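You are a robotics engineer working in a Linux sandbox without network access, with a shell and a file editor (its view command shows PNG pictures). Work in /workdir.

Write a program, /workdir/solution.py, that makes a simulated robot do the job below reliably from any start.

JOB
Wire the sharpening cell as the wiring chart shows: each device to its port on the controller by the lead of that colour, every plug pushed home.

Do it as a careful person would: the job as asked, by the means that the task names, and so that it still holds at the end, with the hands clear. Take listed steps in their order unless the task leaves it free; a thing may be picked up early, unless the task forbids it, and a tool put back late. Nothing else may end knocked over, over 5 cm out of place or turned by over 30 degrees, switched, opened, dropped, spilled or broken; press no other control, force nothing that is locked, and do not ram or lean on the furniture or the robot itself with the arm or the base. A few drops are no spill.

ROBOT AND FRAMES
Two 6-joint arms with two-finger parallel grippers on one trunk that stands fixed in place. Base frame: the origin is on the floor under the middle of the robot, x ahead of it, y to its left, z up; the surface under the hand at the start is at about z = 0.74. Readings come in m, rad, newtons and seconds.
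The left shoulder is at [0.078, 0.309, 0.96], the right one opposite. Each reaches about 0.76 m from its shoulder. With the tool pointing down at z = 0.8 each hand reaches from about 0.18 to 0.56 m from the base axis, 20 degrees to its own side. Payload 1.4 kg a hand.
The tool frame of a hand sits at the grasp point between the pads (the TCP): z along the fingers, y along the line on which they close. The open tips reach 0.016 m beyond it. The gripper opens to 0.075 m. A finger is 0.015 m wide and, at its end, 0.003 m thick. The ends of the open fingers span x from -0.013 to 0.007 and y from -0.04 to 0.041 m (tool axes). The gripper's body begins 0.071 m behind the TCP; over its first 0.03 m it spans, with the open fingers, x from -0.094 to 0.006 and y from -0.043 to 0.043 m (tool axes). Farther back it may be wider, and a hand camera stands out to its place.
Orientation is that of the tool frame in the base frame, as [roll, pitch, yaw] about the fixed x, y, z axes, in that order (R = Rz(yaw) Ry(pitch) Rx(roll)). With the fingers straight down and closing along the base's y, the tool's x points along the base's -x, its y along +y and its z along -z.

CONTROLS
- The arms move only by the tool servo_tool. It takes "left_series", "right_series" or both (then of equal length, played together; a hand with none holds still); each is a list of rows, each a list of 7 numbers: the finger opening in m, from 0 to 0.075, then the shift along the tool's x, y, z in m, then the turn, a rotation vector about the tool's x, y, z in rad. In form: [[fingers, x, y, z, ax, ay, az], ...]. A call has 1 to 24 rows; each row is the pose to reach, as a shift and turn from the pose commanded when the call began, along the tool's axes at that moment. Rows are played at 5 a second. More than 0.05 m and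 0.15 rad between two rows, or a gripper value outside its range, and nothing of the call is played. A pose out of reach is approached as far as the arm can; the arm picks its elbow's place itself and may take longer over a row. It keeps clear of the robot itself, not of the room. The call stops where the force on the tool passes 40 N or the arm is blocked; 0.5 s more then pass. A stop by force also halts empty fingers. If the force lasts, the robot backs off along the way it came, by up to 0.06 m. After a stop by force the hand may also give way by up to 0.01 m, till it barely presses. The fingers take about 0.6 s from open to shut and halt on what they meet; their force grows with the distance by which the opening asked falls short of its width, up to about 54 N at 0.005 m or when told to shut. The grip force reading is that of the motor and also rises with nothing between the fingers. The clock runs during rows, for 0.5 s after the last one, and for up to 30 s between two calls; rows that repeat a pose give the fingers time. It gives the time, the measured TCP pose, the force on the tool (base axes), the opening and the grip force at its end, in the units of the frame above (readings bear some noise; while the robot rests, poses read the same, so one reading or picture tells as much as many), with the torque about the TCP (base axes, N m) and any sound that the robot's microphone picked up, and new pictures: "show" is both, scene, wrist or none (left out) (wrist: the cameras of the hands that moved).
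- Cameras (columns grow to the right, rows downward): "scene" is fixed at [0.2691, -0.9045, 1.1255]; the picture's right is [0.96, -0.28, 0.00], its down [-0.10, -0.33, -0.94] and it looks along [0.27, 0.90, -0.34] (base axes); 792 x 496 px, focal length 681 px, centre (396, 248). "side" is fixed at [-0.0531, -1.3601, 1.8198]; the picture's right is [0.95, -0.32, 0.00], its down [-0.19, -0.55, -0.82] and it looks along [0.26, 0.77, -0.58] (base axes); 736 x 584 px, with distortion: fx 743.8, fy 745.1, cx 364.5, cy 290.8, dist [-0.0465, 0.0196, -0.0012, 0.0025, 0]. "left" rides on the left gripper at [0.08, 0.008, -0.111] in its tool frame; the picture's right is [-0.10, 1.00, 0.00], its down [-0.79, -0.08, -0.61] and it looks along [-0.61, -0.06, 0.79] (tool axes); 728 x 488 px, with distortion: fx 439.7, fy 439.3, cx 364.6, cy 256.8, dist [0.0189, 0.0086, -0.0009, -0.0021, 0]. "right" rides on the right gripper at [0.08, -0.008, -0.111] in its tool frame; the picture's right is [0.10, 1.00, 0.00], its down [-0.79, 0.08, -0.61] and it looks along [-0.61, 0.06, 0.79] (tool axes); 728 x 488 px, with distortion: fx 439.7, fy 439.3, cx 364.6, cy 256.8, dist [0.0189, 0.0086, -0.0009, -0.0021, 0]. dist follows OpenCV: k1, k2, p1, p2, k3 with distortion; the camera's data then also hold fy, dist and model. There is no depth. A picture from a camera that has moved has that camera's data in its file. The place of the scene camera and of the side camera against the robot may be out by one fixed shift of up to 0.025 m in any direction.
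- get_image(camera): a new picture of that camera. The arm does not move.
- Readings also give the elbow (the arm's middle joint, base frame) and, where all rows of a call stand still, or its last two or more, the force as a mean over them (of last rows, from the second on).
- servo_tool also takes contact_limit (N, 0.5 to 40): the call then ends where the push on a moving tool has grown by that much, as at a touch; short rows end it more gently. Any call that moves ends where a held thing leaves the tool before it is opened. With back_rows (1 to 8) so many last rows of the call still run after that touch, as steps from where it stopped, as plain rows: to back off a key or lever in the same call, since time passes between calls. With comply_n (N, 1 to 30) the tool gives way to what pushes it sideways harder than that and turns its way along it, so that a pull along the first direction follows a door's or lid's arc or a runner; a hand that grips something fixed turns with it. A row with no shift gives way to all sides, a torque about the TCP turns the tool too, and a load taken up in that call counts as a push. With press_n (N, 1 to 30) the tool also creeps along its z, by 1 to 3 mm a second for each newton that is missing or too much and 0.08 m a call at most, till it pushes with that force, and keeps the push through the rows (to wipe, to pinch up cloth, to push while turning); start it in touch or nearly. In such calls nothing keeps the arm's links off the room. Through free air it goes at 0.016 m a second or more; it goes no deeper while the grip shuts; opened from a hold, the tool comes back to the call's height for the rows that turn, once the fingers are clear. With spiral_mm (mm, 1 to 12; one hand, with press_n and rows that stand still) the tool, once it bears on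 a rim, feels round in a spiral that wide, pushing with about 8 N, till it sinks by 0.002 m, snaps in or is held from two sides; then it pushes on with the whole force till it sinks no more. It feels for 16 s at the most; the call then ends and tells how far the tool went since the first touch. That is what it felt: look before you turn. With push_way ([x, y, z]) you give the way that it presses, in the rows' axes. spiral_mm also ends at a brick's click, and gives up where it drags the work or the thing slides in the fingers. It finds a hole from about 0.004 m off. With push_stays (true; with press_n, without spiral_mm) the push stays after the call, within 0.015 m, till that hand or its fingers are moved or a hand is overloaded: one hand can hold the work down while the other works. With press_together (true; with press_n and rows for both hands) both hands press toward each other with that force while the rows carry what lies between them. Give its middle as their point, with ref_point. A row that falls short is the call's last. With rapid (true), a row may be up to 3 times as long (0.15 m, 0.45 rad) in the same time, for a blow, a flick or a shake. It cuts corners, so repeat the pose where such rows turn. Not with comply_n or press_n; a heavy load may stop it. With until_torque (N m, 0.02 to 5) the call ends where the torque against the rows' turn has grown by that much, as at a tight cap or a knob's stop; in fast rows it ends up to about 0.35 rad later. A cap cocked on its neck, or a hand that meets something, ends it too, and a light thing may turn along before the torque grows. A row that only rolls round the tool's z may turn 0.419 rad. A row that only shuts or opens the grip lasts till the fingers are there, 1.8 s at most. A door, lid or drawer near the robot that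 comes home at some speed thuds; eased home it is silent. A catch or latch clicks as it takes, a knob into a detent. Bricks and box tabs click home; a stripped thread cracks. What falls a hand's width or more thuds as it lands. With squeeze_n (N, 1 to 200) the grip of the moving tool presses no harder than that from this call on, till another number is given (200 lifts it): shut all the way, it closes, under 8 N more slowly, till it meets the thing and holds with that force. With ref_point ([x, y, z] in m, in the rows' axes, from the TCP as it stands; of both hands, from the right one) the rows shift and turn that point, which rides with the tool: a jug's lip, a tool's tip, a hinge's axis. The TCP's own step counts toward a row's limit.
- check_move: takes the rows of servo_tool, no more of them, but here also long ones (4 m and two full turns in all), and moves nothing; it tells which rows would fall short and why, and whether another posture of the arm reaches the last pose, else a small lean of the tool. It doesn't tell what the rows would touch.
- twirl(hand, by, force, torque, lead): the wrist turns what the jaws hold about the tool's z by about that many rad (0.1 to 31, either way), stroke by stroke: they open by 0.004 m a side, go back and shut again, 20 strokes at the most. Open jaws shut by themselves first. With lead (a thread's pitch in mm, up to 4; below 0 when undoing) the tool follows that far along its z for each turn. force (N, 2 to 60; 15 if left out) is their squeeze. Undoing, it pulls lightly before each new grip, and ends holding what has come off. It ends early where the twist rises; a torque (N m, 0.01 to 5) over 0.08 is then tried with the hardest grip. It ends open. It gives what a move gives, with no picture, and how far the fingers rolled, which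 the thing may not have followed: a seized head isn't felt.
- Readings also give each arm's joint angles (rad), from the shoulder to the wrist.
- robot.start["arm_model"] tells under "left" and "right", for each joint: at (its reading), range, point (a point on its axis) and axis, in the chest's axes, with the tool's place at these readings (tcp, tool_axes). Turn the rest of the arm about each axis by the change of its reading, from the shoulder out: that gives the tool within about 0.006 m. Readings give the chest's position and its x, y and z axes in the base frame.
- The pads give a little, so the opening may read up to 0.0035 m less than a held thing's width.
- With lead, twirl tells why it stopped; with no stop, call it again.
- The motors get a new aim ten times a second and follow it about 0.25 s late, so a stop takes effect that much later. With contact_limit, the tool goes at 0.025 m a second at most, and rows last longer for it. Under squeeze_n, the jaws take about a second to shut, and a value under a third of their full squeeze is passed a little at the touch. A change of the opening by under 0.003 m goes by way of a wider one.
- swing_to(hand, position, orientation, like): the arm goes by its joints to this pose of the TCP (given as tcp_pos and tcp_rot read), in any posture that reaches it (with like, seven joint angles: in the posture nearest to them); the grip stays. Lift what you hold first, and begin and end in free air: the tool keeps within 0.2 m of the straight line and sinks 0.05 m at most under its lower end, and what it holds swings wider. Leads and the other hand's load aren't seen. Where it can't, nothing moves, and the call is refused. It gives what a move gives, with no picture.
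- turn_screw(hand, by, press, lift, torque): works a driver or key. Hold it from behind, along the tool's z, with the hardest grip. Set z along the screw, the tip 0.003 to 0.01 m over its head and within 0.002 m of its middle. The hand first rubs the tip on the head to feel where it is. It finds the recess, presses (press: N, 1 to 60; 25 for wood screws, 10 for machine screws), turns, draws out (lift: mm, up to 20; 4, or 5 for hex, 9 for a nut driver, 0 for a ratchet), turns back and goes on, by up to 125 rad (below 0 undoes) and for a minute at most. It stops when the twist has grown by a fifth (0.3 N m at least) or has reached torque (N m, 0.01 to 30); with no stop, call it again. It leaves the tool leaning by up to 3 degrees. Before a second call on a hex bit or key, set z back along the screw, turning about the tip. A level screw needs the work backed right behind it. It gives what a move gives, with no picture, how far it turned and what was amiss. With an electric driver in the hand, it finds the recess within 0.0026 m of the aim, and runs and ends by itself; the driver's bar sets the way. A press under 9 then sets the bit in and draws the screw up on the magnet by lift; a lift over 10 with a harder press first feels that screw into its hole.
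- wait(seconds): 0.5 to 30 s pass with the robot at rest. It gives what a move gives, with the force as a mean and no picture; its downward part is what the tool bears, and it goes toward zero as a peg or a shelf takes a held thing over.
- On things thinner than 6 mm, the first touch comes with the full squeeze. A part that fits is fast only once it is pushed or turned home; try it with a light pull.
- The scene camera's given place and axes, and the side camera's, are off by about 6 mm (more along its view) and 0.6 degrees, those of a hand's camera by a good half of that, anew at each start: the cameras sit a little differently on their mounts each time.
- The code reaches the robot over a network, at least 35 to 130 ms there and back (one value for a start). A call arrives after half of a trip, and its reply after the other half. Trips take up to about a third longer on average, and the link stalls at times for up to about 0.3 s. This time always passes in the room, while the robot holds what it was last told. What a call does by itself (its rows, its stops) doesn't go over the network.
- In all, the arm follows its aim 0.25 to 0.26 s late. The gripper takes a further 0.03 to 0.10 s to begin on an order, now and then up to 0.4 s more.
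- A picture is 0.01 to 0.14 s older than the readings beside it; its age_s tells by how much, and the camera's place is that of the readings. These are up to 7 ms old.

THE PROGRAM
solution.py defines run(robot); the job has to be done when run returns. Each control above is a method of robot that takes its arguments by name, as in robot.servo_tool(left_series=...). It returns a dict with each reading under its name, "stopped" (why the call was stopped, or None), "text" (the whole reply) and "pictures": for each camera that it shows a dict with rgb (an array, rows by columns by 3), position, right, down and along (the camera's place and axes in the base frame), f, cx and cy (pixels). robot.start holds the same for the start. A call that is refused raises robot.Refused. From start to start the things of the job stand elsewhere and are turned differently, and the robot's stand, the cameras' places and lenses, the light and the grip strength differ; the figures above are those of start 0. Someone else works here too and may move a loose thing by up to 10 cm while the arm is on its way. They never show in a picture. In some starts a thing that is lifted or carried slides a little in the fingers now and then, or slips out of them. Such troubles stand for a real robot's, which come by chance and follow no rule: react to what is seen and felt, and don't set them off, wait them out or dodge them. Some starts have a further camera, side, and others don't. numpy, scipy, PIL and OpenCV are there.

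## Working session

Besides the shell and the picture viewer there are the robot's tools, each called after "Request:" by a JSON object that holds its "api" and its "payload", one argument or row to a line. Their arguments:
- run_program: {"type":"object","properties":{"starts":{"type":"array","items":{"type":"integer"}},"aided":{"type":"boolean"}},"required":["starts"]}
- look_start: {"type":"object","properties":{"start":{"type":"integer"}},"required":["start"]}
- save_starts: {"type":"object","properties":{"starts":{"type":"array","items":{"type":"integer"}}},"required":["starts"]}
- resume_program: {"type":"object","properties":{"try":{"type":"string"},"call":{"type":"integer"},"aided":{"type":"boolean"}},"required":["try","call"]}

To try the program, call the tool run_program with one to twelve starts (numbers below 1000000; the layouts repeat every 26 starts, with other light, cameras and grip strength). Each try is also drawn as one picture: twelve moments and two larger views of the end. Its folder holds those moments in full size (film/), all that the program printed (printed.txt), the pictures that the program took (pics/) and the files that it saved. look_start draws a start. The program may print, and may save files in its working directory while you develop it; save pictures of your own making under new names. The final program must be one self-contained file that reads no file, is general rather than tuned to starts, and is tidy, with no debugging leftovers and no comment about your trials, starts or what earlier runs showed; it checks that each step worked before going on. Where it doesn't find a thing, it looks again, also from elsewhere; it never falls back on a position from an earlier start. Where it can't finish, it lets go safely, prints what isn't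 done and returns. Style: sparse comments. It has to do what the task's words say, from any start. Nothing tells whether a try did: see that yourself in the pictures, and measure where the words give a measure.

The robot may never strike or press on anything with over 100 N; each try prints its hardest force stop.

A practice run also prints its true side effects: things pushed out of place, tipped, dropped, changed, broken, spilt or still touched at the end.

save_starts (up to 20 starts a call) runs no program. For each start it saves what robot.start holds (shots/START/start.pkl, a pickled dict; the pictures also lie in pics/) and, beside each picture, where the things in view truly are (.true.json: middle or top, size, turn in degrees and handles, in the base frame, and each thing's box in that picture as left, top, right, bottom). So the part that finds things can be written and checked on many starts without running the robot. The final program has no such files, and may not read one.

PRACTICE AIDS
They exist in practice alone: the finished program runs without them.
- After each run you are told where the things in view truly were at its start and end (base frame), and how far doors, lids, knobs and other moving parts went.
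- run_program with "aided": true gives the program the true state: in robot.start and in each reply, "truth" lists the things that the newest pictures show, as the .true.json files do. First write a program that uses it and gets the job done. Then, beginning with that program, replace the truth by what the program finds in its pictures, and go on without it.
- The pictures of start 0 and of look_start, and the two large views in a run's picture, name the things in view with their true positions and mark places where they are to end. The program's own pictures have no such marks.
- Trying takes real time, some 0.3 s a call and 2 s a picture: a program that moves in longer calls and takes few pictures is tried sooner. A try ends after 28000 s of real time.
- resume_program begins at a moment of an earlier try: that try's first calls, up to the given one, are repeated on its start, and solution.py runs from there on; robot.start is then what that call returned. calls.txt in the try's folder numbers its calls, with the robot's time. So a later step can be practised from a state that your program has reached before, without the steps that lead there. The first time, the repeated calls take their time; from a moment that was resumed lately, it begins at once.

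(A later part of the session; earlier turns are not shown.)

Request:
{"api": "run_program", "payload": {
  "starts": [1025,1026,1027,1028,1029,1030,1031,1032,1033,1034,1035,1036]
}}

```text
start 1025: the program ran to its end; ended at 1371 s after 920 calls; force stops 0; side effects: none; picture: runs/044_start1025/film.png
truly, at the start (base frame, m): blue lead middle [0.626, 0.296, 0.742]; blue plug middle [0.533, 0.379, 0.745], turned -97.0 degrees; blue plug middle [0.516, 0.24, 0.745], turned -97.0 degrees; yellow lead middle [0.649, -0.018, 0.744]; yellow plug middle [0.54, 0.012, 0.746], turned -78.0 degrees; yellow plug middle [0.569, -0.125, 0.746], turned -78.0 degrees; green lead middle [0.565, -0.011, 0.743]; green plug middle [0.45, 0.042, 0.746], turned -81.0 degrees; green plug middle [0.472, -0.096, 0.746], turned -81.0 degrees; red lead middle [0.746, -0.248, 0.745]; red plug middle [0.624, -0.221, 0.746], turned -68.0 degrees; red plug middle [0.677, -0.351, 0.746], turned -68.0 degrees
truly, at the end (base frame, m): blue lead middle [0.382, 0.172, 0.861]; blue plug middle [0.355, 0.29, 0.784], turned -1.0 degrees; blue plug middle [0.355, 0.075, 0.784], turned -179.0 degrees; yellow lead middle [0.39, 0.029, 0.819]; yellow plug middle [0.355, 0.169, 0.782], turned 148.0 degrees; yellow plug middle [0.355, -0.051, 0.782], turned -150.0 degrees; green lead middle [0.391, -0.111, 0.841]; green plug middle [0.355, -0.23, 0.782], turned 140.0 degrees; green plug middle [0.355, -0.009, 0.782], turned -171.0 degrees; red lead middle [0.4, -0.251, 0.843]; red plug middle [0.355, -0.135, 0.784], turned -9.0 degrees; red plug middle [0.355, -0.35, 0.784], turned 179.0 degrees; door lever middle [0.089, 0.622, 1.021], turned to -0.0 degrees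 (shut 0.0, open 40.0)
truly, parts that move: door lever turns from 0 (shut) to 40 (open) degrees: -0 at the start, -0 to -0 on the way, -0 at the end; socket switch turns from -7 (shut) to 7 (open) degrees: -7 at the start, -7 to -7 on the way, -7 at the end; second socket switch turns from -7 (shut) to 7 (open) degrees: 7 at the start, 7 to 7 on the way, 7 at the end
All four leads are plugged in.

start 1026: the program ran to its end; ended at 1249 s after 834 calls; force stops 0; side effects: none; picture: runs/044_start1026/film.png
truly, at the start (base frame, m): blue lead middle [0.723, 0.125, 0.742]; blue plug middle [0.637, 0.214, 0.745], turned -102.0 degrees; blue plug middle [0.609, 0.077, 0.745], turned -102.0 degrees; yellow lead middle [0.693, -0.033, 0.743]; yellow plug middle [0.58, 0.024, 0.746], turned -82.0 degrees; yellow plug middle [0.6, -0.114, 0.746], turned -82.0 degrees; green lead middle [0.627, -0.205, 0.743]; green plug middle [0.514, -0.148, 0.746], turned -83.0 degrees; green plug middle [0.531, -0.287, 0.746], turned -83.0 degrees; red lead middle [0.68, -0.394, 0.743]; red plug middle [0.556, -0.398, 0.746], turned -54.0 degrees; red plug middle [0.638, -0.511, 0.746], turned -54.0 degrees; door lever middle [0.139, 0.522, 1.021], turned to -0.0 degrees (shut 0.0, open 40.0)
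truly, at the end (base frame, m): blue lead middle [0.378, 0.086, 0.78]; blue plug middle [0.405, 0.19, 0.784], turned 180.0 degrees; blue plug middle [0.405, -0.025, 0.784], turned 180.0 degrees; yellow lead middle [0.445, -0.058, 0.822]; yellow plug middle [0.405, 0.07, 0.782], turned 80.0 degrees; yellow plug middle [0.405, -0.151, 0.782], turned -90.0 degrees; green lead middle [0.454, -0.224, 0.832]; green plug middle [0.405, -0.109, 0.782], turned -21.0 degrees; green plug middle [0.405, -0.33, 0.782], turned 91.0 degrees; red lead middle [0.399, -0.334, 0.843]; red plug middle [0.405, -0.235, 0.784], turned -110.0 degrees; red plug middle [0.405, -0.45, 0.784], turned 10.0 degrees; door lever middle [0.139, 0.522, 1.021], turned to -0.0 degrees (shut 0.0, open 40.0)
truly, parts that move: door lever turns from 0 (shut) to 40 (open) degrees: -0 at the start, -0 to -0 on the way, -0 at the end
All four leads are plugged in.

start 1027: the program ran to its end; ended at 1459 s after 969 calls; force stops 0; side effects: none; picture: runs/044_start1027/film.png
truly, at the start (base frame, m): blue lead middle [0.613, 0.422, 0.742]; blue plug middle [0.491, 0.445, 0.745], turned -67.0 degrees; blue plug middle [0.547, 0.317, 0.745], turned -67.0 degrees; yellow lead middle [0.695, 0.134, 0.744]; yellow plug middle [0.573, 0.142, 0.746], turned -60.0 degrees; yellow plug middle [0.642, 0.021, 0.746], turned -60.0 degrees; green lead middle [0.663, -0.015, 0.743]; green plug middle [0.57, 0.071, 0.746], turned -99.0 degrees; green plug middle [0.548, -0.068, 0.746], turned -99.0 degrees; red lead middle [0.639, -0.295, 0.743]; red plug middle [0.543, -0.217, 0.746], turned -95.0 degrees; red plug middle [0.531, -0.357, 0.746], turned -95.0 degrees
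truly, at the end (base frame, m): blue lead middle [0.446, 0.229, 0.859]; blue plug middle [0.405, 0.34, 0.784], turned 1.0 degrees; blue plug middle [0.405, 0.125, 0.784], turned -179.0 degrees; yellow lead middle [0.425, 0.107, 0.839]; yellow plug middle [0.405, 0.22, 0.782], turned 142.0 degrees; yellow plug middle [0.405, -0.001, 0.782], turned -141.0 degrees; green lead middle [0.454, -0.067, 0.816]; green plug middle [0.405, 0.041, 0.782], turned -50.0 degrees; green plug middle [0.405, -0.18, 0.782], turned -119.0 degrees; red lead middle [0.423, -0.197, 0.81]; red plug middle [0.405, -0.3, 0.784], turned -89.0 degrees; red plug middle [0.405, -0.085, 0.784], turned -9.0 degrees; door lever middle [0.139, 0.672, 1.021], turned to -0.0 degrees (shut 0.0, open 40.0)
truly, parts that move: door lever turns from 0 (shut) to 40 (open) degrees: -0 at the start, -0 to -0 on the way, -0 at the end
All four leads are plugged in.

start 1028: the program ran to its end; ended at 1481 s after 972 calls; force stops 0; side effects: none; picture: runs/044_start1028/film.png
truly, at the start (base frame, m): blue lead middle [0.713, 0.153, 0.742]; blue plug middle [0.607, 0.219, 0.745], turned -87.0 degrees; blue plug middle [0.614, 0.079, 0.745], turned -87.0 degrees; yellow lead middle [0.711, -0.147, 0.745]; yellow plug middle [0.613, -0.067, 0.746], turned -95.0 degrees; yellow plug middle [0.6, -0.207, 0.746], turned -95.0 degrees; green lead middle [0.67, -0.168, 0.743]; green plug middle [0.556, -0.115, 0.746], turned -81.0 degrees; green plug middle [0.578, -0.254, 0.746], turned -81.0 degrees; red lead middle [0.73, -0.449, 0.743]; red plug middle [0.672, -0.339, 0.746], turned -118.0 degrees; red plug middle [0.606, -0.463, 0.746], turned -118.0 degrees
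truly, at the end (base frame, m): blue lead middle [0.435, 0.065, 0.83]; blue plug middle [0.404, 0.189, 0.784], turned 179.0 degrees; blue plug middle [0.405, -0.025, 0.784], turned 180.0 degrees; yellow lead middle [0.439, -0.058, 0.803]; yellow plug middle [0.405, 0.07, 0.782], turned 71.0 degrees; yellow plug middle [0.405, -0.151, 0.782], turned -92.0 degrees; green lead middle [0.457, -0.227, 0.832]; green plug middle [0.405, -0.109, 0.782], turned -12.0 degrees; green plug middle [0.405, -0.33, 0.782], turned 90.0 degrees; red lead middle [0.451, -0.342, 0.821]; red plug middle [0.405, -0.449, 0.784], turned -180.0 degrees; red plug middle [0.405, -0.235, 0.784], turned 170.0 degrees
All four leads are plugged in.

start 1029: the program ran to its end; ended at 1350 s after 900 calls; force stops 0; side effects: none; picture: runs/044_start1029/film.png
truly, at the start (base frame, m): blue lead middle [0.713, 0.139, 0.744]; blue plug middle [0.616, 0.217, 0.745], turned -94.0 degrees; blue plug middle [0.606, 0.077, 0.745], turned -94.0 degrees; yellow lead middle [0.625, 0.077, 0.744]; yellow plug middle [0.511, 0.13, 0.746], turned -81.0 degrees; yellow plug middle [0.533, -0.008, 0.746], turned -80.0 degrees; green lead middle [0.622, -0.024, 0.743]; green plug middle [0.537, 0.069, 0.746], turned -104.0 degrees; green plug middle [0.503, -0.067, 0.746], turned -104.0 degrees; red lead middle [0.722, -0.336, 0.743]; red plug middle [0.638, -0.242, 0.746], turned -103.0 degrees; red plug middle [0.606, -0.378, 0.746], turned -103.0 degrees; door lever middle [0.089, 0.622, 1.021], turned to -0.0 degrees (shut 0.0, open 40.0)
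truly, at the end (base frame, m): blue lead middle [0.387, 0.178, 0.802]; blue plug middle [0.354, 0.075, 0.784], turned -179.0 degrees; blue plug middle [0.355, 0.29, 0.784], turned 179.0 degrees; yellow lead middle [0.389, 0.045, 0.797]; yellow plug middle [0.355, 0.17, 0.782], turned 120.0 degrees; yellow plug middle [0.355, -0.051, 0.782], turned -139.0 degrees; green lead middle [0.397, -0.116, 0.797]; green plug middle [0.355, -0.009, 0.782], turned -10.0 degrees; green plug middle [0.355, -0.23, 0.782], turned 50.0 degrees; red lead middle [0.394, -0.249, 0.8]; red plug middle [0.355, -0.135, 0.784], turned -9.0 degrees; red plug middle [0.355, -0.35, 0.784], turned 39.0 degrees; door lever middle [0.089, 0.622, 1.021], turned to -0.0 degrees (shut 0.0, open 40.0)
truly, parts that move: door lever turns from 0 (shut) to 40 (open) degrees: -0 at the start, -0 to -0 on the way, -0 at the end
All four leads are plugged in.

start 1030: the program ran to its end; ended at 124 s after 57 calls; force stops 0; side effects: none; picture: runs/044_start1030/film.png
truly, at the start (base frame, m): blue lead middle [0.667, 0.379, 0.742]; blue plug middle [0.561, 0.444, 0.745], turned -87.0 degrees; blue plug middle [0.568, 0.304, 0.745], turned -87.0 degrees; yellow lead middle [0.652, 0.138, 0.743]; yellow plug middle [0.529, 0.163, 0.746], turned -67.0 degrees; yellow plug middle [0.582, 0.033, 0.746], turned -66.0 degrees; green lead middle [0.659, 0.083, 0.744]; green plug middle [0.535, 0.091, 0.746], turned -61.0 degrees; green plug middle [0.603, -0.031, 0.746], turned -58.0 degrees; red lead middle [0.656, -0.147, 0.743]; red plug middle [0.535, -0.12, 0.746], turned -69.0 degrees; red plug middle [0.587, -0.25, 0.746], turned -69.0 degrees
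truly, at the end (base frame, m): blue lead middle [0.667, 0.379, 0.742]; blue plug middle [0.561, 0.444, 0.745], turned -87.0 degrees; blue plug middle [0.568, 0.304, 0.745], turned -87.0 degrees; yellow lead middle [0.652, 0.138, 0.743]; yellow plug middle [0.529, 0.163, 0.746], turned -67.0 degrees; yellow plug middle [0.582, 0.033, 0.746], turned -66.0 degrees; green lead middle [0.659, 0.083, 0.744]; green plug middle [0.535, 0.091, 0.746], turned -61.0 degrees; green plug middle [0.603, -0.031, 0.746], turned -58.0 degrees; red lead middle [0.656, -0.147, 0.743]; red plug middle [0.535, -0.12, 0.746], turned -69.0 degrees; red plug middle [0.587, -0.25, 0.746], turned -69.0 degrees
Stopped early: the wiring chart could not be read.
Not done: no lead is plugged in.

start 1031: the program ran to its end; ended at 1927 s after 1282 calls; force stops 0; side effects: none; picture: runs/044_start1031/film.png
truly, at the start (base frame, m): blue lead middle [0.72, 0.19, 0.742]; blue plug middle [0.666, 0.259, 0.745], turned -123.0 degrees; blue plug middle [0.589, 0.142, 0.745], turned -123.0 degrees; yellow lead middle [0.671, -0.041, 0.743]; yellow plug middle [0.591, 0.065, 0.747], turned -112.0 degrees; yellow plug middle [0.557, -0.069, 0.746], turned -115.0 degrees; green lead middle [0.673, -0.014, 0.744]; green plug middle [0.545, -0.001, 0.746], turned -64.0 degrees; green plug middle [0.608, -0.116, 0.746], turned -66.0 degrees; red lead middle [0.703, -0.305, 0.743]; red plug middle [0.605, -0.23, 0.746], turned -93.0 degrees; red plug middle [0.597, -0.369, 0.746], turned -93.0 degrees
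truly, at the end (base frame, m): blue lead middle [0.422, 0.115, 0.796]; blue plug middle [0.404, 0.025, 0.784], turned 179.0 degrees; blue plug middle [0.406, 0.24, 0.784], turned 178.0 degrees; yellow lead middle [0.432, -0.006, 0.816]; yellow plug middle [0.405, -0.101, 0.782], turned 11.0 degrees; yellow plug middle [0.405, 0.12, 0.782], turned -167.0 degrees; green lead middle [0.459, -0.151, 0.802]; green plug middle [0.405, -0.059, 0.782], turned -9.0 degrees; green plug middle [0.405, -0.28, 0.782], turned -81.0 degrees; red lead middle [0.44, -0.316, 0.803]; red plug middle [0.405, -0.186, 0.784], turned -51.0 degrees; red plug middle [0.405, -0.4, 0.784], turned 0.0 degrees; door lever middle [0.139, 0.572, 1.021], turned to -0.0 degrees (shut 0.0, open 40.0)
truly, parts that move: door lever turns from 0 (shut) to 40 (open) degrees: -0 at the start, -0 to -0 on the way, -0 at the end
All four leads are plugged in.

start 1032: the program ran to its end; ended at 1391 s after 972 calls; force stops 0; side effects: none; picture: runs/044_start1032/film.png
truly, at the start (base frame, m): blue lead middle [0.647, 0.319, 0.742]; blue plug middle [0.556, 0.403, 0.745], turned -99.0 degrees; blue plug middle [0.535, 0.265, 0.745], turned -99.0 degrees; yellow lead middle [0.705, 0.058, 0.744]; yellow plug middle [0.646, 0.116, 0.746], turned -113.0 degrees; yellow plug middle [0.59, -0.012, 0.746], turned -113.0 degrees; green lead middle [0.68, -0.183, 0.743]; green plug middle [0.634, -0.066, 0.746], turned -125.0 degrees; green plug middle [0.554, -0.18, 0.746], turned -125.0 degrees; red lead middle [0.69, -0.35, 0.743]; red plug middle [0.605, -0.26, 0.746], turned -103.0 degrees; red plug middle [0.574, -0.396, 0.746], turned -103.0 degrees
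truly, at the end (base frame, m): blue lead middle [0.432, 0.176, 0.811]; blue plug middle [0.405, 0.29, 0.785], turned 0.0 degrees; blue plug middle [0.405, 0.075, 0.784], turned -178.0 degrees; yellow lead middle [0.433, 0.068, 0.819]; yellow plug middle [0.405, 0.17, 0.782], turned 80.0 degrees; yellow plug middle [0.405, -0.051, 0.782], turned -170.0 degrees; green lead middle [0.428, -0.134, 0.805]; green plug middle [0.405, -0.23, 0.781], turned -60.0 degrees; green plug middle [0.405, -0.009, 0.782], turned -143.0 degrees; red lead middle [0.439, -0.25, 0.832]; red plug middle [0.405, -0.35, 0.784], turned 1.0 degrees; red plug middle [0.405, -0.135, 0.784], turned -9.0 degrees; door lever middle [0.139, 0.622, 1.021], turned to -0.0 degrees (shut 0.0, open 40.0)
truly, parts that move: door lever turns from 0 (shut) to 40 (open) degrees: -0 at the start, -0 to -0 on the way, -0 at the end
All four leads are plugged in.

start 1033: the program ran to its end; ended at 1283 s after 860 calls; force stops 0; side effects: none; picture: runs/044_start1033/film.png
truly, at the start (base frame, m): blue lead middle [0.719, 0.196, 0.743]; blue plug middle [0.635, 0.248, 0.745], turned -100.0 degrees; blue plug middle [0.611, 0.11, 0.745], turned -100.0 degrees; yellow lead middle [0.647, 0.097, 0.744]; yellow plug middle [0.522, 0.113, 0.746], turned -63.0 degrees; yellow plug middle [0.584, -0.013, 0.747], turned -63.0 degrees; green lead middle [0.621, -0.031, 0.743]; green plug middle [0.527, 0.053, 0.746], turned -98.0 degrees; green plug middle [0.507, -0.086, 0.746], turned -98.0 degrees; red lead middle [0.661, -0.324, 0.743]; red plug middle [0.571, -0.238, 0.746], turned -99.0 degrees; red plug middle [0.548, -0.376, 0.746], turned -99.0 degrees
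truly, at the end (base frame, m): blue lead middle [0.424, 0.175, 0.821]; blue plug middle [0.405, 0.289, 0.785], turned 179.0 degrees; blue plug middle [0.405, 0.075, 0.784], turned -178.0 degrees; yellow lead middle [0.444, 0.039, 0.82]; yellow plug middle [0.405, 0.17, 0.782], turned 80.0 degrees; yellow plug middle [0.405, -0.051, 0.782], turned -130.0 degrees; green lead middle [0.415, -0.136, 0.8]; green plug middle [0.405, -0.23, 0.782], turned 90.0 degrees; green plug middle [0.405, -0.009, 0.782], turned -150.0 degrees; red lead middle [0.422, -0.235, 0.842]; red plug middle [0.405, -0.35, 0.784], turned 10.0 degrees; red plug middle [0.405, -0.135, 0.784], turned -9.0 degrees; door lever middle [0.139, 0.622, 1.021], turned to -0.0 degrees (shut 0.0, open 40.0)
truly, parts that move: door lever turns from 0 (shut) to 40 (open) degrees: -0 at the start, -0 to -0 on the way, -0 at the end
All four leads are plugged in.

start 1034: the program ran to its end; ended at 1269 s after 850 calls; force stops 0; side effects: none; picture: runs/044_start1034/film.png
truly, at the start (base frame, m): blue lead middle [0.689, 0.321, 0.742]; blue plug middle [0.611, 0.418, 0.745], turned -107.0 degrees; blue plug middle [0.57, 0.284, 0.745], turned -107.0 degrees; yellow lead middle [0.694, 0.078, 0.743]; yellow plug middle [0.57, 0.084, 0.746], turned -61.0 degrees; yellow plug middle [0.638, -0.038, 0.746], turned -61.0 degrees; green lead middle [0.708, -0.069, 0.744]; green plug middle [0.599, 0.015, 0.746], turned -67.0 degrees; green plug middle [0.653, -0.114, 0.746], turned -67.0 degrees; red lead middle [0.654, -0.328, 0.743]; red plug middle [0.562, -0.244, 0.746], turned -98.0 degrees; red plug middle [0.542, -0.382, 0.746], turned -98.0 degrees
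truly, at the end (base frame, m): blue lead middle [0.407, 0.246, 0.809]; blue plug middle [0.405, 0.126, 0.784], turned -178.0 degrees; blue plug middle [0.405, 0.339, 0.784], turned 1.0 degrees; yellow lead middle [0.372, 0.106, 0.815]; yellow plug middle [0.405, -0.001, 0.782], turned -37.0 degrees; yellow plug middle [0.405, 0.22, 0.782], turned 81.0 degrees; green lead middle [0.429, -0.101, 0.829]; green plug middle [0.405, 0.041, 0.782], turned -12.0 degrees; green plug middle [0.405, -0.18, 0.782], turned -31.0 degrees; red lead middle [0.425, -0.217, 0.816]; red plug middle [0.405, -0.086, 0.784], turned -11.0 degrees; red plug middle [0.404, -0.3, 0.784], turned -180.0 degrees; door lever middle [0.139, 0.672, 1.021], turned to -0.0 degrees (shut 0.0, open 40.0)
truly, parts that move: door lever turns from 0 (shut) to 40 (open) degrees: -0 at the start, -0 to -0 on the way, -0 at the end
All four leads are plugged in.

start 1035: the program ran to its end; ended at 2057 s after 1388 calls; force stops 0; side effects: none; picture: runs/044_start1035/film.png
truly, at the start (base frame, m): blue lead middle [0.694, 0.392, 0.742]; blue plug middle [0.57, 0.404, 0.745], turned -61.0 degrees; blue plug middle [0.638, 0.281, 0.745], turned -61.0 degrees; yellow lead middle [0.716, 0.105, 0.743]; yellow plug middle [0.629, 0.144, 0.746], turned -85.0 degrees; yellow plug middle [0.641, 0.005, 0.746], turned -85.0 degrees; green lead middle [0.638, -0.012, 0.757]; green plug middle [0.588, 0.099, 0.746], turned -93.0 degrees; green plug middle [0.579, -0.041, 0.746], turned -93.0 degrees; red lead middle [0.691, -0.134, 0.743]; red plug middle [0.574, -0.079, 0.746], turned -75.0 degrees; red plug middle [0.61, -0.214, 0.746], turned -75.0 degrees
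truly, at the end (base frame, m): blue lead middle [0.451, 0.227, 0.842]; blue plug middle [0.405, 0.34, 0.784], turned -180.0 degrees; blue plug middle [0.406, 0.125, 0.784], turned -180.0 degrees; yellow lead middle [0.418, 0.125, 0.809]; yellow plug middle [0.405, 0.22, 0.782], turned 130.0 degrees; yellow plug middle [0.405, -0.001, 0.782], turned -116.0 degrees; green lead middle [0.417, -0.075, 0.827]; green plug middle [0.405, 0.041, 0.782], turned -8.0 degrees; green plug middle [0.405, -0.18, 0.782], turned -30.0 degrees; red lead middle [0.429, -0.208, 0.817]; red plug middle [0.405, -0.085, 0.784], turned -10.0 degrees; red plug middle [0.405, -0.3, 0.784], turned -90.0 degrees
truly, parts that move: door lever turns from 0 (shut) to 40 (open) degrees: -0 at the start, -0 to -0 on the way, -0 at the end
All four leads are plugged in.

start 1036: the program ran to its end; ended at 1286 s after 873 calls; force stops 0; side effects: none; picture: runs/044_start1036/film.png
truly, at the start (base frame, m): blue lead middle [0.677, 0.4, 0.742]; blue plug middle [0.558, 0.435, 0.745], turned -72.0 degrees; blue plug middle [0.601, 0.302, 0.745], turned -72.0 degrees; yellow lead middle [0.638, 0.211, 0.743]; yellow plug middle [0.532, 0.28, 0.746], turned -89.0 degrees; yellow plug middle [0.533, 0.14, 0.746], turned -89.0 degrees; green lead middle [0.633, -0.049, 0.743]; green plug middle [0.534, 0.029, 0.746], turned -94.0 degrees; green plug middle [0.523, -0.111, 0.746], turned -94.0 degrees; red lead middle [0.656, -0.275, 0.743]; red plug middle [0.56, -0.196, 0.746], turned -95.0 degrees; red plug middle [0.548, -0.336, 0.746], turned -95.0 degrees; door lever middle [0.139, 0.672, 1.021], turned to -0.0 degrees (shut 0.0, open 40.0)
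truly, at the end (base frame, m): blue lead middle [0.45, 0.23, 0.853]; blue plug middle [0.405, 0.34, 0.784], turned 1.0 degrees; blue plug middle [0.405, 0.125, 0.784], turned -179.0 degrees; yellow lead middle [0.448, 0.113, 0.815]; yellow plug middle [0.405, 0.22, 0.782], turned 180.0 degrees; yellow plug middle [0.405, -0.001, 0.782], turned -169.0 degrees; green lead middle [0.444, -0.058, 0.812]; green plug middle [0.405, 0.041, 0.782], turned -50.0 degrees; green plug middle [0.405, -0.18, 0.782], turned 89.0 degrees; red lead middle [0.438, -0.201, 0.82]; red plug middle [0.405, -0.3, 0.784], turned -90.0 degrees; red plug middle [0.405, -0.085, 0.784], turned -11.0 degrees; door lever middle [0.139, 0.672, 1.021], turned to -0.0 degrees (shut 0.0, open 40.0)
truly, parts that move: door lever turns from 0 (shut) to 40 (open) degrees: -0 at the start, -0 to -0 on the way, -0 at the end
All four leads are plugged in.
```

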